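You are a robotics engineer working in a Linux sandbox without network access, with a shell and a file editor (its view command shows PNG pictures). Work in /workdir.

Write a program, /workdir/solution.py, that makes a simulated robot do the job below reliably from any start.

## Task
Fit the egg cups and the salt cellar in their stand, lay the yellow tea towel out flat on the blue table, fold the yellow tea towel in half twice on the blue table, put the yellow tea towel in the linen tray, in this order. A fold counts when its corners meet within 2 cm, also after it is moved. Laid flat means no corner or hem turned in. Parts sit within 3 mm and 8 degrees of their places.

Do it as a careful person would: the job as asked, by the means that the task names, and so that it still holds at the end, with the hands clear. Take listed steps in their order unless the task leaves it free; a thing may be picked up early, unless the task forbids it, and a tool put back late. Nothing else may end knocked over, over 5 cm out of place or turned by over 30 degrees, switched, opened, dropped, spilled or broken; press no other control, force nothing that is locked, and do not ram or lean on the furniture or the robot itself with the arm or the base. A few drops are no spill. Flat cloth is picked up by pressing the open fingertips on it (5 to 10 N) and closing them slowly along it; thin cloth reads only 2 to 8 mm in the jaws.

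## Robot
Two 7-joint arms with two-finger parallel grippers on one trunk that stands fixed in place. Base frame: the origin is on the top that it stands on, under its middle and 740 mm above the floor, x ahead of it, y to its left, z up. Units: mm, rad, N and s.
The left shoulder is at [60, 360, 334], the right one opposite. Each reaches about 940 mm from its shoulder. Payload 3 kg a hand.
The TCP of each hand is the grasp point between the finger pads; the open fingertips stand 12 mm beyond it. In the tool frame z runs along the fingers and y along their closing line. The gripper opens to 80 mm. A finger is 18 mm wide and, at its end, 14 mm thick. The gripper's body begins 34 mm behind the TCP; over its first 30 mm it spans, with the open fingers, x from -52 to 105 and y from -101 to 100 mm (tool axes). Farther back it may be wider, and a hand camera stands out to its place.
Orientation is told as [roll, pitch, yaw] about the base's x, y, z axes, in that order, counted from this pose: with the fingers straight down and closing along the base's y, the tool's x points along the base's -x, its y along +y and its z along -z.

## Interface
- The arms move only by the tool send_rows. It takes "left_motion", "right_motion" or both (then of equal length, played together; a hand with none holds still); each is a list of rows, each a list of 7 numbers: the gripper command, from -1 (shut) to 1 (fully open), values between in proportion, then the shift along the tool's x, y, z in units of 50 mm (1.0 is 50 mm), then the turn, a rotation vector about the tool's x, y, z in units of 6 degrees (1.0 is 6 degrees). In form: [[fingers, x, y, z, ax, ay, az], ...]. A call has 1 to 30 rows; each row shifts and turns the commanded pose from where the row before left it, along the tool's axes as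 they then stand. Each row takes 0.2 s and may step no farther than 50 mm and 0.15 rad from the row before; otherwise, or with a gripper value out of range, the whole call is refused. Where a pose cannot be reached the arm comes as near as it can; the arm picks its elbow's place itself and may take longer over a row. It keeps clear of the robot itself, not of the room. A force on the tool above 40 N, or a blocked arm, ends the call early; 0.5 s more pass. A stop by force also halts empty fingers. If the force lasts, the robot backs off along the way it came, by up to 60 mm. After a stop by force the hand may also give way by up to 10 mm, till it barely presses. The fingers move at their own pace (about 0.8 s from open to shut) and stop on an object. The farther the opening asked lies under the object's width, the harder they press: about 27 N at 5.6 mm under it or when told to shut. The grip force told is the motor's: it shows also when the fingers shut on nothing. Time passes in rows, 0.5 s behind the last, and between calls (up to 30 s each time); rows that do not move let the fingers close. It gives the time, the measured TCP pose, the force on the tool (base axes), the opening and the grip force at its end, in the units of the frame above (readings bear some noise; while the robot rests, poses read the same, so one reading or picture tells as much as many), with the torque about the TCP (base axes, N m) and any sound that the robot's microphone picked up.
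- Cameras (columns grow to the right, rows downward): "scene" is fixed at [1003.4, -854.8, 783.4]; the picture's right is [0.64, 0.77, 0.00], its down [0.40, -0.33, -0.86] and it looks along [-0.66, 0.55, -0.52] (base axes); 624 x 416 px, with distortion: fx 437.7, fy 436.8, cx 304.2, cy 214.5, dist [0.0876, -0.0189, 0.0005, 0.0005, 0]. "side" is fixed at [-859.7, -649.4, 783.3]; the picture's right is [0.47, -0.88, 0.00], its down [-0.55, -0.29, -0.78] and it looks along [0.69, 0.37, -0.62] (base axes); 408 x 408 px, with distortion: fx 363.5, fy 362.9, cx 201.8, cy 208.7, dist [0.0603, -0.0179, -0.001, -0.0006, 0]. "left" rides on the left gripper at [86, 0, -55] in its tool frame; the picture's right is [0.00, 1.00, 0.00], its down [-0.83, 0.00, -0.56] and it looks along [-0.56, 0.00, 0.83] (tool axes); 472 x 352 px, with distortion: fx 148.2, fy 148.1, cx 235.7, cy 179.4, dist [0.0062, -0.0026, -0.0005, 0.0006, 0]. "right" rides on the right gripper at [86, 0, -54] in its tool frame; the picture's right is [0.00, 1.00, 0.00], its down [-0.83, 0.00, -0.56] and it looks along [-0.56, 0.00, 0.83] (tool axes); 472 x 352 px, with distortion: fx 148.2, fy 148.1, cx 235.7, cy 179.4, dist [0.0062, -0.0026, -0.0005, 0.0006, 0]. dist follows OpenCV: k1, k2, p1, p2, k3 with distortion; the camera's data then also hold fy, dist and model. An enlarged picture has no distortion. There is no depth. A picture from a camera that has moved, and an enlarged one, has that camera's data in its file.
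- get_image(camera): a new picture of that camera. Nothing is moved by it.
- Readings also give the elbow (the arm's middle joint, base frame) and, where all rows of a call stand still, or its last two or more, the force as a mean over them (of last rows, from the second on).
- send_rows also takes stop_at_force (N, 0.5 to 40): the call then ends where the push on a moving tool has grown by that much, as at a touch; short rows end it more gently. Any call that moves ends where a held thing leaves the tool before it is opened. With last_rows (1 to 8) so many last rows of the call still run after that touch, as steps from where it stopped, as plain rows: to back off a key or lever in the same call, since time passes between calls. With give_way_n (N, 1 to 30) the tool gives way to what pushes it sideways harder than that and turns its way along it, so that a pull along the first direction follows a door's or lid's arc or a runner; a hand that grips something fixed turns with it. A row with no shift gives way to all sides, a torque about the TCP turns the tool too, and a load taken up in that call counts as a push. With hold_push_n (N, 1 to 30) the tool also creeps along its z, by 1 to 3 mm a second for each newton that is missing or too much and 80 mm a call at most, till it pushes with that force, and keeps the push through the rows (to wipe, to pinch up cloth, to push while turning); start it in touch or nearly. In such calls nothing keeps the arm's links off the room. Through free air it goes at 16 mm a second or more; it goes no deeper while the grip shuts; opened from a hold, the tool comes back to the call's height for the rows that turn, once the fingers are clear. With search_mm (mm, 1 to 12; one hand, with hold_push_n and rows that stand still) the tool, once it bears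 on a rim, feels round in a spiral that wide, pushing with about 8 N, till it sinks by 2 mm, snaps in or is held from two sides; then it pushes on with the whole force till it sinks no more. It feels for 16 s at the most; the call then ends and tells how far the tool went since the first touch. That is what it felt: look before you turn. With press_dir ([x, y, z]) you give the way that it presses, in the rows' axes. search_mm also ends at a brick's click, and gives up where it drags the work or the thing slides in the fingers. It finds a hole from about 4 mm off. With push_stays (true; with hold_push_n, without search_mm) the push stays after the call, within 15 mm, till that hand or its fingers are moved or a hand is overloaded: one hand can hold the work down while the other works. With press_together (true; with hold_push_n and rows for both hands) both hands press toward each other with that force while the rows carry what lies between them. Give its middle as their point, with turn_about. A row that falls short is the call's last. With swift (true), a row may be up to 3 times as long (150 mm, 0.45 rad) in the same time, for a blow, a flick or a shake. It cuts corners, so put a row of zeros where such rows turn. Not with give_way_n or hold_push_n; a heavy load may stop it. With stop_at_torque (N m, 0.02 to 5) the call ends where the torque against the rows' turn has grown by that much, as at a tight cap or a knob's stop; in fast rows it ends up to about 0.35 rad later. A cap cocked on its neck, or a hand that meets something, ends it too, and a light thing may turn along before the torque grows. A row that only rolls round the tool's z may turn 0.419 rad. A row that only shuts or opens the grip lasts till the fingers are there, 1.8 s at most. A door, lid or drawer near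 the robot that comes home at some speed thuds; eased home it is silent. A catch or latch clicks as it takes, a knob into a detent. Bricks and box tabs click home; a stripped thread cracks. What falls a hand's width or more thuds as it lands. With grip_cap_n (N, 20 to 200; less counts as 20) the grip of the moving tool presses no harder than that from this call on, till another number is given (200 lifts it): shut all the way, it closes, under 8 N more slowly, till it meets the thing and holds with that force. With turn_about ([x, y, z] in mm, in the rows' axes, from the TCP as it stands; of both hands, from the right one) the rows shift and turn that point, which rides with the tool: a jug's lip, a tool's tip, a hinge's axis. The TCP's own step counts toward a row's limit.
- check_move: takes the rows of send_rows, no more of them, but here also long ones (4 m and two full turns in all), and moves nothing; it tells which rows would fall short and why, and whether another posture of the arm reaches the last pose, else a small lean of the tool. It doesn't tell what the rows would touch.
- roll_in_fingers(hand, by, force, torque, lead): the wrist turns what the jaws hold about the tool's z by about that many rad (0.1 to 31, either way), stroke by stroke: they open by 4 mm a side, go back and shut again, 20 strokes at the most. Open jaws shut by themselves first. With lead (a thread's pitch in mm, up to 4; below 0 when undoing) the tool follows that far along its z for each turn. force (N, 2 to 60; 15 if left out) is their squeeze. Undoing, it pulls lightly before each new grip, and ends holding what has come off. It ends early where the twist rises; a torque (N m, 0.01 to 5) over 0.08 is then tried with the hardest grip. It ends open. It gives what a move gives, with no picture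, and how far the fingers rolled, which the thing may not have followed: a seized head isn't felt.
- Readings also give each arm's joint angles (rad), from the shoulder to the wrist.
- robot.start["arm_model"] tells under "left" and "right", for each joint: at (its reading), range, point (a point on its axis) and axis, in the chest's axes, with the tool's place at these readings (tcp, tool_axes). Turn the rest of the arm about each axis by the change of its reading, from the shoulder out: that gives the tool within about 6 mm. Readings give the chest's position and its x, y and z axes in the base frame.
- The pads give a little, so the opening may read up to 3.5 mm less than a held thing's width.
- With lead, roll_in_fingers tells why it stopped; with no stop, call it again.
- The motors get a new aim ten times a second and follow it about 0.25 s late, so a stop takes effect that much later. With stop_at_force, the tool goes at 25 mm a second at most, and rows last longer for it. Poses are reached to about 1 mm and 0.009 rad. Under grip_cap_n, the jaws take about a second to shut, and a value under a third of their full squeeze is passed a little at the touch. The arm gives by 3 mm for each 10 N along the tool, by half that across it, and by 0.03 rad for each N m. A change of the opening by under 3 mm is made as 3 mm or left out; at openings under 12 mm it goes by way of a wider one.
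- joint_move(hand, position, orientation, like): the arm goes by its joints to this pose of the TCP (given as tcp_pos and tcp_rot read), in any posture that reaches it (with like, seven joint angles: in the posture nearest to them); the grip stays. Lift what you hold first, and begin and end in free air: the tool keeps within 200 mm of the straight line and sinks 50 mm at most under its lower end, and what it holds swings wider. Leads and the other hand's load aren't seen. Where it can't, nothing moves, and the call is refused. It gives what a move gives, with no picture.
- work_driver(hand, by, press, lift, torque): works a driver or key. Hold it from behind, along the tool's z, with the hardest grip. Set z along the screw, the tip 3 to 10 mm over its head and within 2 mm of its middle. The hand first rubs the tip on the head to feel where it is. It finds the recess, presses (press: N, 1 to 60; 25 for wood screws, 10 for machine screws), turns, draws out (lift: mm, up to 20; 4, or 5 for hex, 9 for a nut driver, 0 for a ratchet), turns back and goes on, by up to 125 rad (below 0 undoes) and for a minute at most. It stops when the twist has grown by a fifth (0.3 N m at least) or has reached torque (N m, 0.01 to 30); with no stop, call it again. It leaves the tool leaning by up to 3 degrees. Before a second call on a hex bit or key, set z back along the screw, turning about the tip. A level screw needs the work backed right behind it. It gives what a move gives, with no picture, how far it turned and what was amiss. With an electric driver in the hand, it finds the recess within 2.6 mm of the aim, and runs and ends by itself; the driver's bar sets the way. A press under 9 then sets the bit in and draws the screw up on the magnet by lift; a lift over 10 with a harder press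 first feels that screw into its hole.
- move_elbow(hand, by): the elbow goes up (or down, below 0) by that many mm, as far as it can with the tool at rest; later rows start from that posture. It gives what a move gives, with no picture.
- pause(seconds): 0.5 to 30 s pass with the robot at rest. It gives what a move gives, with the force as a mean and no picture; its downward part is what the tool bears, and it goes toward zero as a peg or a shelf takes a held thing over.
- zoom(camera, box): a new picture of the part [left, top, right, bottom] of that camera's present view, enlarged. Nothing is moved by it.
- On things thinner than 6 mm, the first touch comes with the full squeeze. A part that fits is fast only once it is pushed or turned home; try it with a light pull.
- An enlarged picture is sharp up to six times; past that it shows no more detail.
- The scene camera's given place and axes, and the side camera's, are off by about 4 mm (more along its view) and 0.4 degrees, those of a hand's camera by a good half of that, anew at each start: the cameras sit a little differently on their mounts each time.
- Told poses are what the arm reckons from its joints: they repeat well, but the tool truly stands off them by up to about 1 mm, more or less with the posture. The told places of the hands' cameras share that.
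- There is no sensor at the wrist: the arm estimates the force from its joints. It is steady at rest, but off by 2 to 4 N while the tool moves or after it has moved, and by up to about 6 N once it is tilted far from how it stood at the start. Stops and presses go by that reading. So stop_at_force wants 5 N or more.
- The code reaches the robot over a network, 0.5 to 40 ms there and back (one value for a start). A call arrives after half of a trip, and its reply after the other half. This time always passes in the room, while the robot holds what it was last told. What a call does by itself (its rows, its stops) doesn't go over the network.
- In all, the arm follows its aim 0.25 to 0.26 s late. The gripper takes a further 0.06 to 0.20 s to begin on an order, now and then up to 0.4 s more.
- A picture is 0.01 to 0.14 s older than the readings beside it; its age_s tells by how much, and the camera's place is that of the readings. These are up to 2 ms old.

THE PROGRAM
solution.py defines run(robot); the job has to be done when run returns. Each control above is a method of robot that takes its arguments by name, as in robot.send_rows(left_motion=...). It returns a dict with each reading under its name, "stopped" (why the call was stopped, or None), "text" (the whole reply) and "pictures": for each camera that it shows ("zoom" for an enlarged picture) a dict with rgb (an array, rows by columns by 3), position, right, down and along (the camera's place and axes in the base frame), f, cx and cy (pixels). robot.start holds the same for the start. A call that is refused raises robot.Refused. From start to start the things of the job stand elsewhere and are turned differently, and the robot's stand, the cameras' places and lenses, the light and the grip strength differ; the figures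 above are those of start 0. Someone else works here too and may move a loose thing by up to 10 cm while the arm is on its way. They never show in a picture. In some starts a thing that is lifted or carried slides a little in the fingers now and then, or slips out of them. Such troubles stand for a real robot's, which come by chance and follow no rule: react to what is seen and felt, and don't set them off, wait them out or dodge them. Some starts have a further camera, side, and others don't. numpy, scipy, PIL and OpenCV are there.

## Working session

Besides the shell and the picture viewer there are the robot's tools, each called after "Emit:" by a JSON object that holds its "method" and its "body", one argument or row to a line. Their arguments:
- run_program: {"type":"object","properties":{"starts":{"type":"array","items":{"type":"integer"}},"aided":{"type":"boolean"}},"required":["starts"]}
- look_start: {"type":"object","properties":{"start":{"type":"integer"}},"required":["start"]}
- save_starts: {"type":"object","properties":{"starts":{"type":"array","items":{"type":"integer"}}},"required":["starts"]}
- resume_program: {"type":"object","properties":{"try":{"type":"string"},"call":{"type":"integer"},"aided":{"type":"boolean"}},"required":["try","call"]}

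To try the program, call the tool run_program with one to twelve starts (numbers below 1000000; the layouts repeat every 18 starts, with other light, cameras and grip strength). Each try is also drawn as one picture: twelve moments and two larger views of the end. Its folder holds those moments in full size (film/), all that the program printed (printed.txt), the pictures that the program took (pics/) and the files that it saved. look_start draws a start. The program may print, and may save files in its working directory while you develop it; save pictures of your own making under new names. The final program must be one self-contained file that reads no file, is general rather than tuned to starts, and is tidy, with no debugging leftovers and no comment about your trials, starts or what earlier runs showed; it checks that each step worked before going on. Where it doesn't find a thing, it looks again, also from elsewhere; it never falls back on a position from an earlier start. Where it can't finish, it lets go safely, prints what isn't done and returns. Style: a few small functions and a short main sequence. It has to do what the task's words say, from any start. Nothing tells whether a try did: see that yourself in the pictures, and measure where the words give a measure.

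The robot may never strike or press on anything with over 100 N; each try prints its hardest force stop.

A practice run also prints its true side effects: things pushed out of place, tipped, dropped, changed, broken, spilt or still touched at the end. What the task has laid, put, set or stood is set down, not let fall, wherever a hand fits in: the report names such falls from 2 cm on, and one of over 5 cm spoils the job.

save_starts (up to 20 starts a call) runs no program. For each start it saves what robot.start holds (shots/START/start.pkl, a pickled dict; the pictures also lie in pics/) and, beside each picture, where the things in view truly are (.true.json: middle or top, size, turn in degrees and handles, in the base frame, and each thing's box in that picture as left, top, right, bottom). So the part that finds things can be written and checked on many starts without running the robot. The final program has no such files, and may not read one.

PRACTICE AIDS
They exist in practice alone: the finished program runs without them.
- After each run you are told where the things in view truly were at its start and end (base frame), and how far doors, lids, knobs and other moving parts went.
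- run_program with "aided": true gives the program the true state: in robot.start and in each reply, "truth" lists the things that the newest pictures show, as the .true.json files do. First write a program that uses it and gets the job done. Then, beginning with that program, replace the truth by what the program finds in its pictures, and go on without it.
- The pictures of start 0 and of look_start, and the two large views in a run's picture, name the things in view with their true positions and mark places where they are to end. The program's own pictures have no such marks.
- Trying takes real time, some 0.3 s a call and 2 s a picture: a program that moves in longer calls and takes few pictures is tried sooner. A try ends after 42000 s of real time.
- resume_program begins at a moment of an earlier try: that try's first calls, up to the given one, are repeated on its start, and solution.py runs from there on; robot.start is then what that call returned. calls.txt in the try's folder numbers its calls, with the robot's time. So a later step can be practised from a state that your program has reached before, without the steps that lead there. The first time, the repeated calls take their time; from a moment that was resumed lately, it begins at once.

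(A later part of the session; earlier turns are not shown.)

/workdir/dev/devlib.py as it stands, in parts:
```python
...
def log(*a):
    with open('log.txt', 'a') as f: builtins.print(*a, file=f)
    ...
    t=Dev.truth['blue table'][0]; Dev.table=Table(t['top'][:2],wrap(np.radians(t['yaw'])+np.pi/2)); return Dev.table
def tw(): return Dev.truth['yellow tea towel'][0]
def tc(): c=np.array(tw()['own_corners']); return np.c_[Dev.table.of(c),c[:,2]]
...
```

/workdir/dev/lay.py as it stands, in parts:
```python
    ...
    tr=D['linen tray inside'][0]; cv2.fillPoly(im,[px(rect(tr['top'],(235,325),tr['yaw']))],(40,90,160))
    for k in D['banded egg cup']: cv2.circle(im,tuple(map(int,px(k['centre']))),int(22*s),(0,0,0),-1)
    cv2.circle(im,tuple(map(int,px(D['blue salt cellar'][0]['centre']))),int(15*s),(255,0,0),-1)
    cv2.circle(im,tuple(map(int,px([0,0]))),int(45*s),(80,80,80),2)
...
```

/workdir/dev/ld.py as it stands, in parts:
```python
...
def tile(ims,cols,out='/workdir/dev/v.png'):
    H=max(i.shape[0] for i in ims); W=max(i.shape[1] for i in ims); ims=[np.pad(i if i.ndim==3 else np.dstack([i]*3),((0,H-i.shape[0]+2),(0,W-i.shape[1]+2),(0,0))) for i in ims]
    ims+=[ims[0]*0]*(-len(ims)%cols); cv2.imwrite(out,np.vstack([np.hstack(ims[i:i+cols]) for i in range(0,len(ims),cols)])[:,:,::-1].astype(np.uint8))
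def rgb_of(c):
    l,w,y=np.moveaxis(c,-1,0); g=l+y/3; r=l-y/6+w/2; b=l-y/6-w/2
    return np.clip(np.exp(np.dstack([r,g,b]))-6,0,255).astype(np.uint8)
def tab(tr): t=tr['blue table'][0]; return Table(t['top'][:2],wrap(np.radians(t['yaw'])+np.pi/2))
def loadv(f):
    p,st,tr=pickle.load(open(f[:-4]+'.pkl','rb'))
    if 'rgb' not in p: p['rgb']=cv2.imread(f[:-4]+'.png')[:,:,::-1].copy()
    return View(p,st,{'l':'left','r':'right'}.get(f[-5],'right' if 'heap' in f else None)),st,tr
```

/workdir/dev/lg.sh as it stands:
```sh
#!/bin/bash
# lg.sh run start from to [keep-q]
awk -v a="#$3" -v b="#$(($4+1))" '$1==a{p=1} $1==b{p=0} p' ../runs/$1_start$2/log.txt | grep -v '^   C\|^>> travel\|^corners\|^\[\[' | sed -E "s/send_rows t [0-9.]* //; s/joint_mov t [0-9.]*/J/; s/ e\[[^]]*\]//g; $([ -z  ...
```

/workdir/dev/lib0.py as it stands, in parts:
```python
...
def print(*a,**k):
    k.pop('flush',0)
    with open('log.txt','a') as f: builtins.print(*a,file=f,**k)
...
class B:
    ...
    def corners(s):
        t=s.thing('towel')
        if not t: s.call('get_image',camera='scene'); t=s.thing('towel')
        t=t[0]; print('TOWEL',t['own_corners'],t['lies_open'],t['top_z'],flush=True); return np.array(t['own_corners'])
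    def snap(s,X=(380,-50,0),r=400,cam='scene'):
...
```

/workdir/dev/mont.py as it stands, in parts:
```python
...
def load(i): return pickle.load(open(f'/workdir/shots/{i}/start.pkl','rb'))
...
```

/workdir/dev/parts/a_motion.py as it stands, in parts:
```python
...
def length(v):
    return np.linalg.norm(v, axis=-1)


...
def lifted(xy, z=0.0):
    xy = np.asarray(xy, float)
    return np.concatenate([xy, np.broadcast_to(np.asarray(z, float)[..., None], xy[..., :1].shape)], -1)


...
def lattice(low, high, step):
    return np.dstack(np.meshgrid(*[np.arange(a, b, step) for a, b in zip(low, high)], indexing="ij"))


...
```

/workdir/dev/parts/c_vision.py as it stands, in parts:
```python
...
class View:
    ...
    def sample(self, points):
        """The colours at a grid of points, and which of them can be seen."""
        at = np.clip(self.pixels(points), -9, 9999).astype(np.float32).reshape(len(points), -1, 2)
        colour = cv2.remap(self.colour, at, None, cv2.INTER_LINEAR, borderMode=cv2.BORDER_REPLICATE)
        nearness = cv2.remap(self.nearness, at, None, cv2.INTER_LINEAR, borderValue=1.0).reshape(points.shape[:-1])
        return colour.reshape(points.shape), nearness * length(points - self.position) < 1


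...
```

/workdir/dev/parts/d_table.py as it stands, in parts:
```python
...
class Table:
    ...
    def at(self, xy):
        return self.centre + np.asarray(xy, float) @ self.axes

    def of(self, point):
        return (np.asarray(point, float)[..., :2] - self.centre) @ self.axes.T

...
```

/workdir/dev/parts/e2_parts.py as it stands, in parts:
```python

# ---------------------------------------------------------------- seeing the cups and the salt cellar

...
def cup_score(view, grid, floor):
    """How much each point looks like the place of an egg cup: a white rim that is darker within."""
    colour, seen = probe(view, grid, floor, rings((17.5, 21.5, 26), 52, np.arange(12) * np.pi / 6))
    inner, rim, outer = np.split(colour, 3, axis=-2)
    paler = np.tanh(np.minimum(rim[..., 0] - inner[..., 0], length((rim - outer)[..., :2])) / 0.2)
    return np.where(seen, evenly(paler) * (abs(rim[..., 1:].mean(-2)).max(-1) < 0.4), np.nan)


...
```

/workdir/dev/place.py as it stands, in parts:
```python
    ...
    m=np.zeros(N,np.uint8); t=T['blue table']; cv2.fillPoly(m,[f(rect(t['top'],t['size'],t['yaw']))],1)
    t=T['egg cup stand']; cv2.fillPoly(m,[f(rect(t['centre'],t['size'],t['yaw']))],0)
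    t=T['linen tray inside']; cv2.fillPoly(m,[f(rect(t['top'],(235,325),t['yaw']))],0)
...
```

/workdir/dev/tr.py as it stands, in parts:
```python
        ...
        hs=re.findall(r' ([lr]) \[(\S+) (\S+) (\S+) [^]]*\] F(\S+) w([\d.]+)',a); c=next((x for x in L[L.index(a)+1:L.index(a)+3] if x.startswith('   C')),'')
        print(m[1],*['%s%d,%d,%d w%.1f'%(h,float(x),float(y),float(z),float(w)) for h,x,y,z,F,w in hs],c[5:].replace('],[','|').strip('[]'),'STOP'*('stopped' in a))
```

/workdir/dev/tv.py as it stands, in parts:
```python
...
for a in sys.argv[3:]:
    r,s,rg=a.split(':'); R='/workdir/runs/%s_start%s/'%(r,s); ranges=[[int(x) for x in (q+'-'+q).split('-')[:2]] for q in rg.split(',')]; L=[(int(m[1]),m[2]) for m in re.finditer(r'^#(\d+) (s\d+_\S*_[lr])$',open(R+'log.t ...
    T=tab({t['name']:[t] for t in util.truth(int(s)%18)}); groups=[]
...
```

```bash
cd /workdir/dev; cat ld.py; cat > t70.py <<'EOF'
# t70.py RUN START from to : flatten surveys as top views (near edge on top, right side on the left)
from ld import *
import re
R='/workdir/runs/%s_start%s/'%tuple(sys.argv[1:3]); L=open(R+'log.txt').read(); ims=[]; T=None
for m in re.finditer(r'(s\d+_\w*_l)\n#(\d+) (s\d+_\w*_r)\ncorners [^\n]*\nREP F#',L):
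    if not int(sys.argv[3])<=int(m[2])<=int(sys.argv[4]): continue
    last=re.findall(r'REP (in|out|ramp|DIAG .)\n',L[:m.start()]); tag='D'+last[-2][-1] if len(last)>1 and last[-2][0]=='D' else last[-1]
    V=[loadv(R+n+'.png') for n in (m[1],m[3])]; tr=V[0][2]; T=tab(tr) if 'blue table' in tr else T
    C=T.of(np.array(tr['yellow tea towel'][0]['own_corners'])); res=1.3
    g=lattice((-30,-200),(390,400),res); P=lifted(T.at(g),3.); cs=[v[0].sample(P) for v in V]; near=(length(P-V[0][0].position)+1e4*~cs[0][1])<(length(P-V[1][0].position)+1e4*~cs[1][1]); im=rgb_of(np.where(near[...,None],cs[0][0],cs[1][0])).copy()
    for p in C: q=((p-(-30,-200))/res).astype(int); cv2.circle(im,(int(q[1]),int(q[0])),3,(255,0,0),-1)
    cv2.putText(im,m[2]+' '+tag,(160,160),0,.7,(0,0,0),2); ims.append(im)
tile(ims,3)
EOF
python3 t70.py 087 219 380 800
```

```text
import glob,pickle,json,sys
for _f in sorted(glob.glob('/workdir/dev/parts/*.py')): exec(compile(open(_f).read(),_f,'exec'))
np.set_printoptions(precision=2,suppress=True,linewidth=200)
def tile(ims,cols,out='/workdir/dev/v.png'):
    H=max(i.shape[0] for i in ims); W=max(i.shape[1] for i in ims); ims=[np.pad(i if i.ndim==3 else np.dstack([i]*3),((0,H-i.shape[0]+2),(0,W-i.shape[1]+2),(0,0))) for i in ims]
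    ims+=[ims[0]*0]*(-len(ims)%cols); cv2.imwrite(out,np.vstack([np.hstack(ims[i:i+cols]) for i in range(0,len(ims),cols)])[:,:,::-1].astype(np.uint8))
def rgb_of(c):
    l,w,y=np.moveaxis(c,-1,0); g=l+y/3; r=l-y/6+w/2; b=l-y/6-w/2
    return np.clip(np.exp(np.dstack([r,g,b]))-6,0,255).astype(np.uint8)
def tab(tr): t=tr['blue table'][0]; return Table(t['top'][:2],wrap(np.radians(t['yaw'])+np.pi/2))
def loadv(f):
    p,st,tr=pickle.load(open(f[:-4]+'.pkl','rb'))
    if 'rgb' not in p: p['rgb']=cv2.imread(f[:-4]+'.png')[:,:,::-1].copy()
    return View(p,st,{'l':'left','r':'right'}.get(f[-5],'right' if 'heap' in f else None)),st,tr
```

View /workdir/dev/v.png

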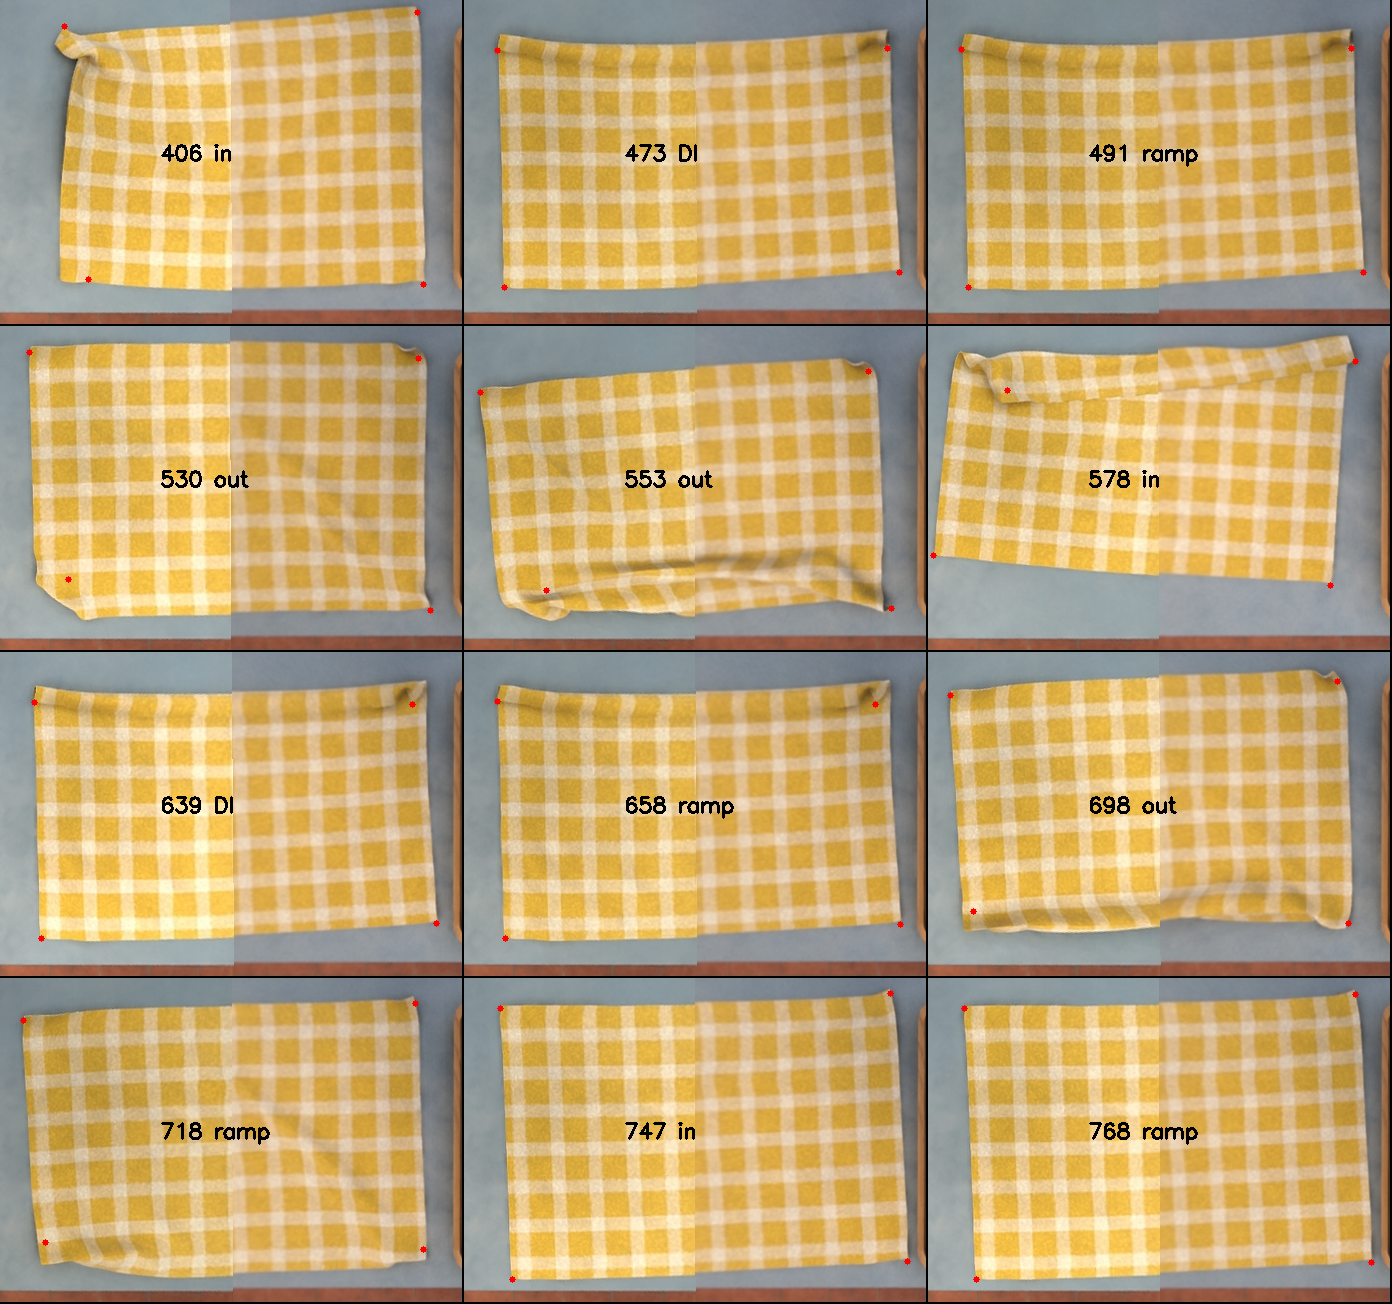

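```bash
cd /workdir/dev; ./lg.sh 087 204 897 909 "" 230; echo; ./lg.sh 087 209 638 647 "" 230; echo; ./lg.sh 087 212 1082 1088 "" 230
```

```text
#897 r [80 -156 129 94 3.3 -37] F[0,0,3] w40.0/0.0 
>> pinch
#898 r [81 -156 99 94 2.7 -36] F[-2,0,3] w57.0/0.1 
#899 r [81 -156 43 94 3.4 -26] F[0,0,3] w57.0/0.2 
#900 r [81 -156 18 94 3.5 -26] F[0,0,3] w57.0/0.1 
#901 r [81 -156 17 94 3.5 -26] F[0,0,3] w57.0/0.0 
#902 r [81 -155 17 94 3.3 -26] F[1,0,5] w57.0/0.0 
#903 r [81 -155 17 94 3.2 -26] F[0,0,12] w57.0/0.0 
#904 r [81 -154 17 94 2.5 -26] F[0,0,4] w49.8/0.2 stopped in row 1 (right hand): the force on the tool passed its limit at 61 N (the reading
REP !61 N  #904 pinch_corners
#905 r [81 -153 16 94 2.4 -26] F[-3,0,29] w49.4/0.1 stopped in row 3 (right hand): the force on the tool passed its limit at 90 N (the reading
REP !90 N  #905 pinch_corners
#906 r [81 -153 16 94 2.1 -26] F[-1,1,12] w43.8/0.1 stopped in row 1 (right hand): the force on the tool passed its limit at 44 N (the reading
REP !44 N  #906 pinch_corners
#907 r [82 -153 16 94 2.1 -26] F[-1,-1,4] w43.8/0.2 
#908 r [81 -153 17 94 2.1 -26] F[0,-1,3] w2.4/7.2 
#909 r [82 -153 20 94 2.1 -26] F[0,0,2] w2.4/7.7 

#638 l [48 346 42 -92 3.0 28] F[-3,2,1] w57.0/0.0 
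#639 l [49 345 18 -92 3.1 28] F[-3,2,0] w57.0/0.1 
#640 l [49 346 17 -92 3.0 28] F[-3,2,2] w57.0/0.0 
#641 l [49 345 17 -92 2.7 28] F[-1,4,12] w57.0/0.1 
#642 l [48 344 16 -92 2.3 27] F[-4,-4,28] w47.0/0.1 stopped in row 1 (left hand): the force on the tool passed its limit at 51 N (the readings
REP !51 N  #642 pinch_corners
#643 l [48 344 17 -92 2.3 27] F[-1,1,2] w47.0/0.1 
#644 l [48 344 17 -92 1.9 27] F[-4,2,2] w37.0/0.0 stopped in row 1 (left hand): the force on the tool passed its limit at 52 N (the readings
REP !52 N  #644 pinch_corners
#645 l [48 344 16 -93 1.8 27] F[-2,2,1] w37.0/0.0 
#646 l [48 343 16 -93 1.6 27] F[-1,2,2] w37.0/0.0 stopped in row 3 (left hand): the force on the tool passed its limit at 67 N (the readings
REP !67 N  #646 pinch_corners
#647 l [48 343 17 -92 1.8 27] F[-2,2,7] w9.0/27 

#1082 l [9.7 102 41 0.4 0.0 -0.1] F[-2,1,0] w58.0/0.0 r [331 104 43 180 -0.1 0.2] F[1,0,1] w58.0/0.1 
#1083 l [10 102 16 0.2 0.0 -0.2] F[-3,1,2] w58.0/0.2 r [331 104 17 180 -0.1 0.1] F[0,0,1] w58.0/0.0 
#1084 l [10 102 14 0.2 0.0 -0.1] F[-3,0,2] w58.0/0.1 r [331 104 16 180 -0.1 0.1] F[0,0,1] w58.0/0.0 
#1085 l [10 102 14 0.2 0.0 -0.1] F[-2,1,4] w58.0/0.1 r [331 104 14 180 -0.1 0.1] F[2,0,2] w58.0/0.0 
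#1086 l [10 102 14 0.4 0.0 0.0] F[-1,-1,2] w58.0/0.0 r [331 104 13 180 -0.1 0.1] F[0,-1,1] w58.0/0.1 stopped in row 4 (left hand): the force on the tool passed its limit at 78 N (the readings
REP !78 N  #1086 pinch_middle
#1087 l [10 102 14 0.4 -0.1 0.1] F[-3,2,3] w48.2/0.2 r [331 104 13 180 -0.1 0.1] F[0,-2,1] w47.9/0.1 stopped in row 1 (left hand): the force on the tool passed its limit at 51 N (the readings
REP !51 N  #1087 pinch_middle
#1088 l [10 102 14 0.4 0.0 0.0] F[-2,1,3] w48.2/0.4 r [331 104 13 180 -0.1 0.1] F[0,-1,3] w48.2/0.6 
```

```bash
cd /workdir/dev; cat > t71.py <<'EOF'
import sys,re,glob
for f in sorted(sum([glob.glob('/workdir/runs/%s_start*/log.txt'%r) for r in sys.argv[1:]],[])):
    L=[l for l in open(f) if l[0]=='#' or l.startswith('REP !')]; calls={l.split()[0].rstrip(':.'):l for l in open(f.replace('log','calls'))}
    for i,l in enumerate(L):
        m=re.search(r'stopped in row (\d+) \((\w)\w+ hand\): the force on the tool passed its limit at (\d+)',l)
        if not m: continue
        def st(l):
            k=re.search(r' %s \[(.*?)\] F\[(.*?)\] w(\S+)/'%m[2],l)
            if not k: return None
            return [float(v) for v in k[1].split()],eval(k[2]),float(k[3])
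        j=i-1
        while not st(L[j]): j-=1
        a,b=st(L[j]),st(l); again='+' if 'its limit' in L[j] else ''
        print(f.split('/')[3][-3:],l.split()[0],L[i+1].split()[-1][-7:],m[2],m[3]+'N r'+m[1],'xy%d,%d'%tuple(a[0][:2]),'z%.1f'%a[0][2],'L%d'%max(abs(a[0][4]),abs(a[0][5])),'F%d'%a[1][2],'w%d>%d'%(a[2],b[2]),again)
EOF
python3 t71.py 087 | grep -v '+$'
```

```text
202 #507 corners l 62N r3 xy-6,362 z16.6 L37 F2 w0>0 
202 #523 _middle l 51N r7 xy2,114 z13.9 L0 F10 w57>2 
204 #335 corners l 40N r1 xy36,301 z15.6 L21 F23 w56>56 
204 #359 nch_tip l 58N r7 xy168,221 z13.2 L1 F7 w50>2 
204 #361 nch_tip l 59N r8 xy168,220 z13.7 L1 F0 w2>2 
204 #469 _middle l 63N r4 xy17,109 z14.0 L0 F5 w58>58 
204 #754 corners r 40N r2 xy0,-134 z16.2 L37 F6 w50>44 
204 #757 corners r 48N r1 xy0,-133 z16.2 L37 F6 w43>38 
204 #759 corners r 44N r1 xy0,-133 z16.3 L37 F5 w38>34 
204 #904 corners r 61N r1 xy81,-155 z17.0 L26 F12 w57>49 
204 #1055 corners r 57N r4 xy98,-106 z15.0 L4 F6 w56>56 
205 #341 lay_out r 51N r25 xy199,-148 z390.7 L1 F0 w2>2 
205 #346 p_towel r 60N r1 xy86,-42 z60.0 L1 F37 w2>2 
205 #495 corners r 50N r1 xy303,-136 z27.9 L13 F34 w50>49 
205 #671 corners r 47N r4 xy313,-154 z30.3 L24 F38 w50>49 
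205 #887 corners r 41N r3 xy304,-154 z28.4 L24 F35 w55>55 
206 #298 corners l 42N r1 xy37,287 z15.6 L16 F10 w56>49 
206 #300 corners l 51N r5 xy37,287 z15.4 L16 F8 w49>14 
206 #355 corners l 61N r3 xy-12,360 z16.8 L37 F1 w0>0 
206 #410 corners l 68N r4 xy14,320 z16.0 L29 F10 w50>21 
206 #440 _middle l 56N r3 xy18,100 z14.3 L0 F3 w57>57 
207 #205 h_towel r 56N r2 xy-36,-794 z15.1 L0 F4 w55>56 
207 #459 _middle l 51N r4 xy18,100 z14.3 L0 F3 w58>58 
209 #355 corners l 58N r3 xy29,334 z15.6 L28 F10 w56>34 
209 #358 corners l 53N r1 xy30,332 z17.2 L27 F1 w3>3 
209 #428 corners l 57N r1 xy36,337 z17.7 L28 F1 w56>48 
209 #430 corners l 57N r1 xy36,337 z16.5 L28 F20 w48>42 
209 #540 corners l 49N r1 xy45,358 z15.9 L32 F10 w50>44 
209 #542 corners r 44N r2 xy20,-115 z16.4 L31 F0 w44>44 
209 #642 corners l 51N r1 xy49,345 z17.2 L28 F12 w57>47 
209 #644 corners l 52N r1 xy48,344 z17.9 L27 F2 w47>37 
209 #646 corners l 67N r3 xy48,344 z16.7 L27 F1 w37>37 
209 #717 _middle l 57N r2 xy-3,104 z13.7 L0 F3 w58>58 
210 #188 h_towel r 57N r3 xy46,-808 z12.2 L0 F10 w56>31 
210 #190 h_towel r 46N r5 xy46,-807 z12.4 L0 F6 w32>15 
210 #446 _middle l 60N r1 xy28,103 z15.1 L0 F2 w58>58 
212 #668 _middle l 50N r1 xy14,102 z15.0 L0 F2 w57>40 
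212 #670 _middle l 62N r3 xy14,102 z14.2 L0 F12 w40>23 
212 #681 _middle l 73N r4 xy20,103 z14.3 L0 F6 w58>58 
212 #1086 _middle l 78N r4 xy10,102 z14.1 L0 F4 w58>58 
217 #258 h_towel r 41N r2 xy33,-786 z12.2 L0 F6 w56>38 
217 #831 corners r 66N r4 xy304,-182 z13.2 L1 F4 w50>23 
217 #833 corners r 47N r1 xy304,-182 z14.0 L1 F-2 w23>20 
217 #1003 corners r 56N r7 xy302,-183 z13.3 L1 F4 w49>2 
217 #1005 corners r 62N r8 xy303,-182 z13.8 L1 F2 w2>2 
219 #910 _middle l 64N r4 xy10,101 z14.2 L0 F0 w58>58 
221 #318 corners r 51N r4 xy303,-152 z13.7 L1 F3 w49>24 
221 #357 _middle l 71N r4 xy17,117 z14.7 L0 F1 w57>57 
```

```bash
cd /workdir/runs; grep -h '^!' 0[4-9]*/rep.txt | awk '{gsub("!","",$1); t=$NF; n[t]++; v[t]=v[t]" "$1} END{for(t in n) if(n[t]>3) print t,n[t],v[t]}' | python3 -c "
import sys
for l in sys.stdin:
    a=l.split(); v=sorted(int(x) for x in a[2:] if x.isdigit()); print(a[0],a[1],'top',v[-8:],'med',v[len(v)//2])"; grep -l '^pmid' */rep.txt | while read f; do echo -n "$(dirname $f):$(grep -c '^pmid' $f)/$(grep -c '^!.*pinch_middle' $f) "; done; echo; grep -n "^1086\|^1085" 087_start212/calls.txt | cut -c1-600
```

```text
fetch_towel 32 top [56, 57, 57, 57, 59, 60, 60, 66] med 49
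lay_out 16 top [53, 53, 54, 54, 59, 62, 63, 73] med 53
press_corners 13 top [46, 48, 52, 54, 57, 58, 61, 62] med 48
slide_tray 29 top [52, 52, 52, 53, 53, 55, 55, 59] med 47
pinch_corners 177 top [71, 72, 74, 75, 81, 84, 87, 90] med 52
pinch_middle 83 top [67, 68, 71, 71, 73, 74, 78, 80] med 54
pinch_tip 43 top [57, 58, 59, 59, 61, 65, 74, 79] med 51
057_start156:2/3 057_start158:2/3 057_start159:1/1 057_start161:1/0 057_start162:2/4 057_start163:1/1 057_start164:1/0 057_start165:2/1 057_start166:1/1 057_start167:2/3 060_start115:1/1 061_start115:1/1 065_start168:1/1 065_start169:2/1 065_start170:2/1 065_start173:1/0 065_start174:3/3 065_start175:1/1 065_start176:1/1 065_start177:1/2 065_start178:2/1 065_start179:1/0 066_start115:1/1 077_start180:4/2 077_start181:2/2 077_start182:2/1 077_start183:2/1 077_start184:1/0 077_start185:2/3 077_start186:1/1 077_start187:2/3 077_start188:1/0 077_start189:3/2 077_start190:1/3 077_start191:1/1 078_start115:1/1 079_start192:1/0 079_start193:1/1 079_start195:3/6 079_start196:1/0 079_start197:1/0 079_start198:2/1 079_start199:1/1 079_start200:2/1 079_start201:1/1 079_start208:1/2 087_start202:1/1 087_start204:1/1 087_start206:1/1 087_start207:1/1 087_start209:1/1 087_start210:4/1 087_start212:3/5 087_start213:1/0 087_start219:1/1 087_start221:1/1 
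1085:1085 1950.0 s send_rows
1086:1086 1951.6 s send_rows
```

```bash
cd /workdir/dev; ./lg.sh 087 205 10 20 "" 200; grep -n "stand" ../runs/087_start205/rep.txt | head -5; ./lg.sh 087 205 340 347 "" 220
```

```text
#10 l [266 -283 29 -149 0.1 0.4] F[0,-1,0] w0.0/16 
#11 l [265 -283 28 -149 0.1 0.4] F[0,-1,0] w0.0/15 
#12 l [266 -283 27 -149 0.1 0.4] F[-1,0,2] w0.0/16 
#13 l [266 -283 27 -149 -0.1 0.4] F[-2,2,7] w0.0/16 
#14 l [269 -275 27 -149 -0.0 0.3] F[-2,0,6] w0.0/16 
#15 l [268 -274 134 -149 0.0 0.3] F[0,0,0] w0.0/16 
#16 l [268 -274 134 -149 0.0 0.3] F[0,0,0] w66.0/0.0 
>> refit_stand
#17 s03_refit_stand_l
REP P#17 Looking again, because the stand is no longer where it was
>> survey_parts
#18 J l [131 379 400 -89 -0.2 -0.1] F[-2,0,0] w66.0/0.2 
#19 J r [103 -213 379 -75 0.1 0.1] F[-1,-1,2] w80.0/0.1 
#20 s04_survey_parts_r
1:survey #3 t9 True stand [-2,-4] seated 0 c3 c2 c3 c3 s1
2:P#17 Looking again, because the stand is no longer where it was
3:survey #25 t58 True stand [-4,-2] seated 0 c2 c3 c2 c1 s1
9:survey #126 t189 True stand [-3,0] seated 5
#340 l [199 348 389 -89 0.2 0.0] F[-2,-1,-1] w2.5/16 r [199 -148 390 90 0.0 -1.2] F[1,-1,0] w2.5/15 
REP span 495
#341 l [287 340 54 -89 -0.1 -0.1] F[-1,0,-1] w2.5/15 r [286 -132 71 90 -0.7 0.8] F[0,0,6] w2.5/15 stopped in row 25 (right hand): the force on the tool passed its limit at 51 N (the readin
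REP !51 N  #341 lay_out
REP P#341 Beginning again with the towel, because stopped in row 25 (right hand): the force on the tool passed its limit at 51 N (the readings are from after the stop); the commanded pose is now the measured one
>> drop_towel
#342 l [286 341 301 -89 -0.2 -0.2] F[0,0,0] w2.5/16 r [285 -133 297 90 0.2 -0.1] F[0,-2,-1] w2.5/15 
#343 l [199 251 331 -89 0.2 0.0] F[-1,0,-1] w2.5/16 r [198 -51 327 90 0.2 0.0] F[0,-3,1] w2.5/16 
#344 l [90 250 121 -89 0.2 0.0] F[-1,1,0] w2.5/15 r [88 -51 117 90 0.2 0.0] F[-2,-2,2] w2.5/16 
#345 l [89 250 46 -89 0.2 0.0] F[0,0,0] w2.5/16 r [86 -42 60 90 -0.2 1.5] F[4,7,37] w2.5/15 
#346 l [89 250 46 -89 0.2 0.0] F[0,0,-1] w2.5/16 r [86 -42 60 90 -0.5 1.3] F[0,-2,5] w2.5/15 stopped in row 1 (right hand): the force on the tool passed its limit at 60 N (the reading
REP !60 N  #346 drop_towel
#347 l [89 250 46 -89 0.2 0.0] F[0,0,0] w39.7/0.0 r [86 -42 60 90 -0.5 1.4] F[0,-2,1] w39.7/0.1 
>> empty_tray
```

```bash
cd /workdir/dev; cat > t72.py <<'EOF'
# t72.py RUN START : changes of the true places of the stand and the parts
from ld import *
import re
R='/workdir/runs/%s_start%s/'%tuple(sys.argv[1:3]); L=open(R+'log.txt').read(); old={}; T=None
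for n,f in re.findall(r'#(\d+) (s\d+_\w*)\n',L):
    if len(sys.argv)>3 and not int(sys.argv[3])<=int(n)<=int(sys.argv[4]): continue
    tr=pickle.load(open(R+f+'.pkl','rb'))[2]; T=tab(tr) if 'blue table' in tr else T; out=[]
    for k,s in(('egg cup stand','ST'),('banded egg cup','c'),('blue salt cellar','s')):
        P=[np.r_[T.of(t['centre']),t['centre'][2]] for t in tr.get(k,[])]
        for p in P:
            if all(length(p-q)>3 for q in old.get(k,[])): out.append(s+'%d,%d,%d'%tuple(p))
        old[k]=(old.get(k,[])+P)[-8 if s=='c' else -1:]
    if out: print('#'+n,f[f.index('_')+1:],*out)
EOF
python3 t72.py 087 205 0 360 | cut -c1-120
```

```text
#3 survey_parts_r ST235,-309,8 c-12,-420,26 c77,-301,26 c193,-126,26 c92,-392,26 s265,-90,35
#17 refit_stand_l ST274,-220,8
#38 refit_stand_l c273,-280,115
#41 seat_part_l c273,-276,53
#46 refit_stand_l c274,-277,34
#56 refit_stand_l c214,-220,114
#59 seat_part_l c217,-218,52
#64 refit_stand_l c217,-220,34
#76 refit_stand_l c326,-220,114
#79 seat_part_l c330,-221,52
#84 refit_stand_l c332,-222,34
#97 refit_stand_l c272,-164,114
#100 seat_part_l c274,-164,53
#105 refit_stand_l c275,-164,34
#115 refit_stand_l s270,-220,123
#118 seat_part_l s272,-222,61
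#123 refit_stand_l s274,-220,43
#352 see_tray_l c100,-79,26
```

```bash
cd /workdir/runs; grep -H "no longer where" 0[3-9]*/rep.txt | sed -E 's/_start/ /; s/\/rep.txt:P//; s/ Looking again, because//; s/ is no longer where it was//; s/the salt cellar/salt/; s/an egg cup/cup/; s/the stand/STAND/' | awk '{k=$1" "$2; sub(/#.*/,"",k); if(k!=p) printf "| %s %s %s ", $1,$2,$3; p=k}'; echo; cd ../dev; python3 t72.py 087 202 90 230 | cut -c1-120;  python3 t72.py 087 204 0 230 | cut -c1-120 | head -12; python3 t72.py 087 212 110 230 | cut -c1-120
```

```text
| 046 127#29 STAND | 046 137#117 salt | 046 140#28 STAND | 046 142#123 salt | 046 143#27 cup | 051 146#145 salt | 051 147#17 STAND | 051 149#68 cup | 051 153#63 cup | 051 155#88 cup | 057 167#17 STAND | 065 176#31 STAND | 079 192#224 cup | 079 194#179 salt | 079 199#38 STAND | 079 203#129 cup | 087 205#17 STAND | 087 212#198 salt 
#96 refit_stand_r ST238,-440,8 c272,-487,34 c206,-394,34 c284,-408,34 c193,-475,34 s238,-441,119
#99 seat_part_r s237,-439,55
#116 refit_stand_r s272,-453,30
#3 survey_parts_r ST263,-343,8 c180,-197,26 c112,-405,26 c236,-478,26 c-43,-497,26 s282,-42,35
#13 survey_parts_r c239,-477,26
#28 refit_stand_r c222,-297,115
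#31 seat_part_r c227,-299,52
#36 refit_stand_r c228,-299,34
#48 survey_parts_r c63,-412,19
#68 refit_stand_r c217,-374,113
#71 seat_part_r c219,-378,52
#76 refit_stand_r c219,-378,34
#90 refit_stand_r c303,-305,115
#93 seat_part_r c306,-305,53
#98 refit_stand_r c306,-306,34
#112 refit_stand_l ST224,-373,8 c264,-332,34 c263,-412,34 c251,-103,26 c184,-412,34 s173,0,35
#124 refit_stand_l c183,-332,113
#127 seat_part_l c183,-330,52
#132 refit_stand_l c184,-331,34
#143 survey_parts_r s122,4,14
```

```bash
cd /workdir/dev; ./lg.sh 087 202 96 137 "" 150 | grep -v "^#[0-9]* s[0-9]"; grep -n "SEAT\|seat" ../runs/087_start202/rep.txt | head -12
```

```text
refit [2.7,1.0] -0.2
>> round_edge
edge 14 [0.0,-0.2] true [-2.7,-0.8]
>> round_edge
edge 12 [0.3,0.3] true [-2.9,0.2]
#98 r [240 -436 87 165 -11 2.9] F[-1,0,0] w22.1/22 
>> round_edge
edge 14 [-0.4,-0.4] true [-2.3,-0.4]
#100 r [240 -436 82 165 -10 2.9] F[2,0,3] w22.1/21 
#101 r [240 -437 75 165 -10 2.9] F[1,0,0] w22.1/22 stopped in row 6 (right hand): the force on the tool changed by as much as was asked; the 
#102 r [240 -435 88 164 -11 3.0] F[1,-1,-1] w22.1/21 
>> round_edge
edge 14 [-1.8,0.6] true [-1.6,-0.0]
#104 r [239 -437 80 164 -11 3.0] F[1,-1,0] w22.1/22 
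#105 r [239 -437 75 165 -11 2.9] F[0,0,1] w22.1/22 stopped in row 7 (right hand): the force on the tool changed by as much as was asked; the 
#106 r [238 -435 87 164 -11 3.5] F[0,-2,-1] w22.1/22 
>> round_edge
edge 14 [-0.6,-0.2] true [-1.9,0.2]
#108 r [238 -436 81 164 -11 3.2] F[0,-2,2] w22.1/21 
#109 r [239 -435 75 164 -10 3.1] F[0,0,1] w22.1/22 stopped in row 6 (right hand): the force on the tool changed by as much as was asked; the 
#110 r [237 -436 87 165 -11 2.9] F[0,-1,0] w22.1/22 
>> round_edge
edge 14 [-1.2,2.1] true [-1.7,-0.9]
#112 r [235 -434 82 165 -11 2.8] F[0,0,5] w22.1/22 
#113 r [235 -433 82 164 -11 2.8] F[0,0,2] w22.1/21 stopped in row 3 (right hand): the force on the tool changed by as much as was asked; the 
#114 r [235 -433 82 164 -11 2.8] F[0,0,1] w34.0/0.1 
#115 r [251 -437 163 164 -11 2.8] F[1,0,0] w34.0/0.1 
>> refit_stand
refit [2.9,1.1] -0.3
>> look_closely
close [21.3,-15] [12.8,-1.1]
REP seat #117 r p0.2 4 off 40 z30
>> move_part
options [('r', np.float64(0.2), np.float64(0.2), 15, 26, True), ('r', np.float64(0.4), np.float64(0.4), 18, 29, True), ('r', np.float64(0.2), np.float
#118 J r [247 -451 155 74 3.1 11] F[0,0,1] w34.0/0.0 
>> take_part
>> look_closely
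close [17.9,-3.9] [3.3,-11]
#121 r [251 -455 118 75 3.1 11] F[0,0,0] w52.0/0.0 
#122 r [253 -446 74 74 3.1 11] F[0,-1,0] w52.0/0.0 
#123 r [253 -446 74 74 2.7 11] F[0,0,1] w0.0/16 
#124 r [246 -451 154 74 2.7 11] F[0,-1,-1] w0.0/15 
REP P#124 Looking again, because the part is not in the fingers
>> survey_parts
#125 J r [152 -188 380 195 0.2 -0.2] F[1,-1,1] w0.0/15 
#127 J r [92 -450 380 134 -0.2 0.2] F[1,-1,1] w0.0/15 
#129 J r [-104 49 380 254 0.1 -0.0] F[0,-2,1] w0.0/16 
REP survey #130 t155 True stand [3,1] seated 4 s22
>> ease_stand
eased 0.0
>> move_part
options [('r', np.float64(0.2), np.float64(0.2), 7, 23, True), ('r', np.float64(0.2), np.float64(0.2), 7, 24, True), ('r', np.float64(0.4), np.float64
#131 J r [290 -464 158 74 3.1 11] F[1,0,0] w0.0/15 
>> take_part
>> look_closely
close [-7.1,-23] [-15.7,21]
#134 r [276 -435 121 75 3.0 10] F[0,-1,1] w51.8/0.0 
#135 r [279 -427 77 75 2.9 10] F[0,0,1] w51.8/0.0 
#136 r [279 -427 77 74 2.9 10] F[0,0,1] w0.0/15 
#137 r [290 -464 158 75 2.9 10] F[0,-1,0] w0.0/15 
REP P#137 Looking again, because the part is not in the fingers
>> survey_parts
1:survey #3 t8 True stand [2,4] seated 0 c5 c5 c4 c6 s4
2:seat #21 r p0.4 1 off 1 z34
3:seat #43 r p0.2 2 off 2 z34
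4:seat #65 r p0.2 3 off 1 z34
5:seat #85 r p0.4 4 off 1 z34
6:seat #117 r p0.2 4 off 40 z30
8:survey #130 t155 True stand [3,1] seated 4 s22
10:survey #143 t185 True stand [4,2] seated 4 s22
12:survey #156 t220 True stand [4,2] seated 4 s22
14:survey #169 t258 True stand [3,3] seated 4 s24
16:survey #182 t289 True stand [4,3] seated 4 s27
18:survey #205 t345 True stand [5,3] seated 4 s25
```

```bash
cd /workdir/runs; grep -n "blocked\|short\|out of reach\|sound\|heard" 087_start202/log.txt | sed -E 's/ q\[[^]]*\]//g; s/send_rows//' | cut -c1-260 | head; ls 087_start202/; cat 087_start202/printed.txt | head -5; sed -n '/PARTS FAILED/,/P#314/p' 087_start202/rep.txt | tr '\n' '|'
```

```text
372:#194 joint_mov t 320.6 l [-265.5 179.1 673.8 44.1 -32.0 -26.6] F[0,-1,1] w80.0/0.0 e[275,482,548] stopped (left hand): the arm was blocked (upper arm on something outside); the commanded p
calls.txt
film
film.png
log.txt
pics
printed.txt
rep.txt
s01_survey_parts_r.pkl
s01_survey_parts_r.png
s02_look_closely_r.pkl
s02_look_closely_r.png
s03_refit_stand_r.pkl
s03_refit_stand_r.png
s04_seat_part_r.pkl
s04_seat_part_r.png
s05_seat_part_r.pkl
s05_seat_part_r.png
s06_refit_stand_r.pkl
s06_refit_stand_r.png
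s07_look_closely_r.pkl
s07_look_closely_r.png
s08_refit_stand_r.pkl
s08_refit_stand_r.png
s09_seat_part_r.pkl
s09_seat_part_r.png
s100_twice_folded_r.pkl
s100_twice_folded_r.png
s101_loaded_s.pkl
s101_loaded_s.png
s102_see_tray_l.pkl
s102_see_tray_l.png
s103_loose_l.pkl
s103_loose_l.png
s104_see_tray_l.pkl
s104_see_tray_l.png
s105_see_tray_l.pkl
s105_see_tray_l.png
s106_see_tray_l.pkl
s106_see_tray_l.png
s107_loose_l.pkl
s107_loose_l.png
s108_end_s.pkl
s108_end_s.png
s10_seat_part_r.pkl
s10_seat_part_r.png
s11_refit_stand_r.pkl
s11_refit_stand_r.png
s12_look_closely_r.pkl
s12_look_closely_r.png
s13_refit_stand_r.pkl
s13_refit_stand_r.png
s14_seat_part_r.pkl
s14_seat_part_r.png
s15_seat_part_r.pkl
s15_seat_part_r.png
s16_refit_stand_r.pkl
s16_refit_stand_r.png
s17_look_closely_r.pkl
s17_look_closely_r.png
s18_refit_stand_r.pkl
s18_refit_stand_r.png
s19_seat_part_r.pkl
s19_seat_part_r.png
s20_seat_part_r.pkl
s20_seat_part_r.png
s21_refit_stand_r.pkl
s21_refit_stand_r.png
s22_look_closely_r.pkl
s22_look_closely_r.png
s23_refit_stand_r.pkl
s23_refit_stand_r.png
s24_seat_part_r.pkl
s24_seat_part_r.png
s25_seat_part_r.pkl
s25_seat_part_r.png
s26_seat_part_r.pkl
s26_seat_part_r.png
s27_seat_part_r.pkl
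s27_seat_part_r.png
s28_seat_part_r.pkl
s28_seat_part_r.png
s29_refit_stand_r.pkl
s29_refit_stand_r.png
s30_look_closely_r.pkl
s30_look_closely_r.png
s31_look_closely_r.pkl
s31_look_closely_r.png
s32_survey_parts_r.pkl
s32_survey_parts_r.png
s33_survey_parts_r.pkl
s33_survey_parts_r.png
s34_survey_parts_r.pkl
s34_survey_parts_r.png
s35_look_closely_r.pkl
s35_look_closely_r.png
s36_survey_parts_r.pkl
s36_survey_parts_r.png
s37_survey_parts_r.pkl
s37_survey_parts_r.png
s38_survey_parts_r.pkl
s38_survey_parts_r.png
s39_look_closely_r.pkl
s39_look_closely_r.png
s40_survey_parts_r.pkl
s40_survey_parts_r.png
s41_survey_parts_r.pkl
s41_survey_parts_r.png
s42_survey_parts_r.pkl
s42_survey_parts_r.png
s43_look_closely_r.pkl
s43_look_closely_r.png
s44_survey_parts_r.pkl
s44_survey_parts_r.png
s45_survey_parts_r.pkl
s45_survey_parts_r.png
s46_survey_parts_r.pkl
s46_survey_parts_r.png
s47_look_closely_r.pkl
s47_look_closely_r.png
s48_survey_parts_r.pkl
s48_survey_parts_r.png
s49_survey_parts_r.pkl
s49_survey_parts_r.png
s50_survey_parts_r.pkl
s50_survey_parts_r.png
s51_look_closely_r.pkl
s51_look_closely_r.png
s52_survey_parts_l.pkl
s52_survey_parts_l.png
s53_survey_parts_r.pkl
s53_survey_parts_r.png
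s54_survey_parts_r.pkl
s54_survey_parts_r.png
s55_look_closely_r.pkl
s55_look_closely_r.png
s56_see_tray_l.pkl
s56_see_tray_l.png
s57_see_tray_l.pkl
s57_see_tray_l.png
s58_see_tray_l.pkl
s58_see_tray_l.png
s59__l.pkl
s59__l.png
s60__r.pkl
s60__r.png
s61_fetch_towel_r.pkl
s61_fetch_towel_r.png
s62__l.pkl
s62__l.png
s63__r.pkl
s63__r.png
s64_hold_corners_l.pkl
s64_hold_corners_l.png
s65_hold_corners_l.pkl
s65_hold_corners_l.png
s66_hold_corners_l.pkl
s66_hold_corners_l.png
s67_see_tray_l.pkl
s67_see_tray_l.png
s68_see_tray_l.pkl
s68_see_tray_l.png
s69__l.pkl
s69__l.png
s70__r.pkl
s70__r.png
s71_hold_corners_r.pkl
s71_hold_corners_r.png
s72_hold_corners_l.pkl
s72_hold_corners_l.png
s73_hold_corners_r.pkl
s73_hold_corners_r.png
s74_hold_corners_r.pkl
s74_hold_corners_r.png
s75_hold_corners_l.pkl
s75_hold_corners_l.png
s76_hold_corners_r.pkl
s76_hold_corners_r.png
s77_hold_corners_r.pkl
s77_hold_corners_r.png
s78_upper_flap_s.pkl
s78_upper_flap_s.png
s79_upper_flap_s.pkl
s79_upper_flap_s.png
s80_lay_out_by_flap_r.pkl
s80_lay_out_by_flap_r.png
s81_flatten_l.pkl
s81_flatten_l.png
s82_flatten_r.pkl
s82_flatten_r.png
s83_check_cameras_l.pkl
s83_check_cameras_l.png
s84_check_cameras_r.pkl
s84_check_cameras_r.png
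s85_check_cameras_l.pkl
s85_check_cameras_l.png
s86_check_cameras_r.pkl
s86_check_cameras_r.png
s87_flatten_l.pkl
s87_flatten_l.png
s88_flatten_r.pkl
s88_flatten_r.png
s89_flatten_l.pkl
s89_flatten_l.png
s90_flatten_r.pkl
s90_flatten_r.png
s91_flat_s.pkl
s91_flat_s.png
s92_fold_once_l.pkl
s92_fold_once_l.png
s93_fold_once_r.pkl
s93_fold_once_r.png
s94_twice_folded_l.pkl
s94_twice_folded_l.png
s95_twice_folded_r.pkl
s95_twice_folded_r.png
s96_see_tray_l.pkl
s96_see_tray_l.png
s97_see_tray_l.pkl
s97_see_tray_l.png
s98_see_tray_l.pkl
s98_see_tray_l.png
s99_twice_folded_l.pkl
s99_twice_folded_l.png
solution.py
PARTS FAILED|tray #226 [188,511,0]|pfet r2.9/22|sv#260 A0.41|e44 a123|ptip lX|e27 a135|ptip lX|e28 a133|ptip lX|e31 a132|ptip lX|P#314 Beginning again with the towel, because a corner of the towel cannot be picked up|
```

```bash
cd /workdir/dev; grep -E "^#19[0-9] " ../runs/087_start202/log.txt | cut -c1-190; cat parts/b_arm.py | sed -n 1,99p | grep -n "def arm_balls" -A14; grep -l "something outside" ../runs/0[3-9]*/log.txt | while read f; do echo $f; grep "something outside" $f | head -2 | sed -E 's/ F\[.*e\[/ e[/; s/; the comm.*//' | cut -c1-170; done
```

```text
#190 joint_mov t 311.1 r [-30.2 -849.6 460.3 239.9 0.2 0.0] F[-1,0,0] w0.0/16.6 q[-1.22,0.14,-0.16,1.57,0.03,1.44,0.71] e[90,-481,636] 
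#191 joint_mov t 313.6 l [93.0 290.3 303.2 -167.2 16.4 32.0] F[-1,2,0] w80.0/0.2 q[0.86,-0.61,0.09,2.75,-0.52,1.34,-1.78] e[-20,441,640] 
#192 joint_mov t 316.4 l [-103.8 68.8 465.9 -291.5 12.7 5.5] F[1,2,0] w80.0/0.0 q[2.18,-0.53,-0.47,2.17,-0.43,1.6,-3.29] e[145,417,644] 
#193 joint_mov t 317.7 l [-16.1 10.7 607.4 -299.0 -4.0 -33.4] F[-1,0,-1] w80.0/0.0 q[2.39,-0.87,-0.72,2.06,-0.58,1.19,-3.46] e[245,458,585] 
#194 joint_mov t 320.6 l [-265.5 179.1 673.8 44.1 -32.0 -26.6] F[0,-1,1] w80.0/0.0 q[2.52,-1.1,-0.31,2.23,-0.17,1.26,-3.25] e[275,482,548] stopped (left hand): the arm was blocked (upper arm
#195 joint_mov t 321.6 l [-306.9 235.0 620.3 -319.4 -28.3 -12.7] F[1,-2,1] w80.0/0.1 q[2.54,-1.1,-0.24,2.3,-0.04,1.41,-3.2] e[274,482,549] 
#196 joint_mov t 322.9 l [-358.5 233.7 380.0 -315.0 0.0 0.0] F[-1,0,1] w80.0/0.1 q[2.58,-0.82,-0.22,2.65,-0.16,1.31,-3.03] e[219,439,608] 
#197 s52_survey_parts_l
#198 joint_mov t 327.5 l [-236.7 354.0 273.8 -317.8 8.0 35.4] F[-1,0,0] w80.0/0.0 q[2.73,-1.13,-0.73,2.94,-0.23,1.74,-2.98] e[320,413,525] 
#199 joint_mov t 330.0 l [-45.8 244.2 212.7 -252.8 12.3 40.3] F[-2,2,0] w80.0/0.1 q[1.59,-0.33,-0.21,2.75,-0.38,1.42,-2.81] e[78,387,659] 
86:def arm_balls(hand, joints):
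87-    tcp, axes, balls = links(hand, joints)
88-    return np.concatenate([balls, hand_balls(tcp, axes)], -2)
89-
90-
91-def gap(balls, others):
92-    """The least distance between two sets of balls."""
93-    a, b = balls[..., :3], others[..., :3]
94-    squared = dot(a, a) + np.swapaxes(dot(b, b), -1, -2) - 2 * a @ np.swapaxes(b, -1, -2)
95-    return (np.sqrt(np.maximum(squared, 0)) - balls[..., 3:] - np.swapaxes(others[..., 3:], -1, -2)).min((-1, -2))
96-
97-
98-def foot_balls(hand):
99-    return FOOT_BALLS + [*SHOULDER[hand][:2], 0.0, 0.0]
../runs/057_start157/log.txt
#230 send_rows t 348.8 l [180.1 316.2 287.7 -89.7 -0.5 3.0] e[-1,-438,645] stopped in row 5 (left hand): the arm was blocked (forearm on something outside)
REP P#230 Beginning again with the towel, because stopped in row 5 (left hand): the arm was blocked (forearm on something outside)
../runs/057_start160/log.txt
#356 send_rows t 502.5 l [136.7 324.3 245.8 -89.9 -0.4 13.1] e[9,-453,643] stopped in row 6 (left hand): the arm was blocked (forearm on something outside)
REP P#356 Beginning again with the towel, because stopped in row 6 (left hand): the arm was blocked (forearm on something outside)
../runs/077_start180/log.txt
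#247 joint_mov t 479.2 l [-267.7 -260.8 463.1 -176.4 -17.3 3.0] e[96,540,604] stopped (left hand): the arm was blocked (upper arm on something outside)
../runs/077_start188/log.txt
#329 send_rows t 559.4 l [170.4 326.6 324.7 -89.9 0.2 8.3] e[0,-387,654] stopped in row 7 (left hand): the arm was blocked (forearm on something outside)
REP P#329 Beginning again with the towel, because stopped in row 7 (left hand): the arm was blocked (forearm on something outside)
../runs/087_start202/log.txt
#194 joint_mov t 320.6 l [-265.5 179.1 673.8 44.1 -32.0 -26.6] e[275,482,548] stopped (left hand): the arm was blocked (upper arm on something outside)
../runs/087_start204/log.txt
#161 joint_mov t 295.4 l [-291.5 375.9 692.1 -301.1 -35.2 21.6] e[266,491,551] stopped (left hand): the arm was blocked (upper arm on something outside)
```

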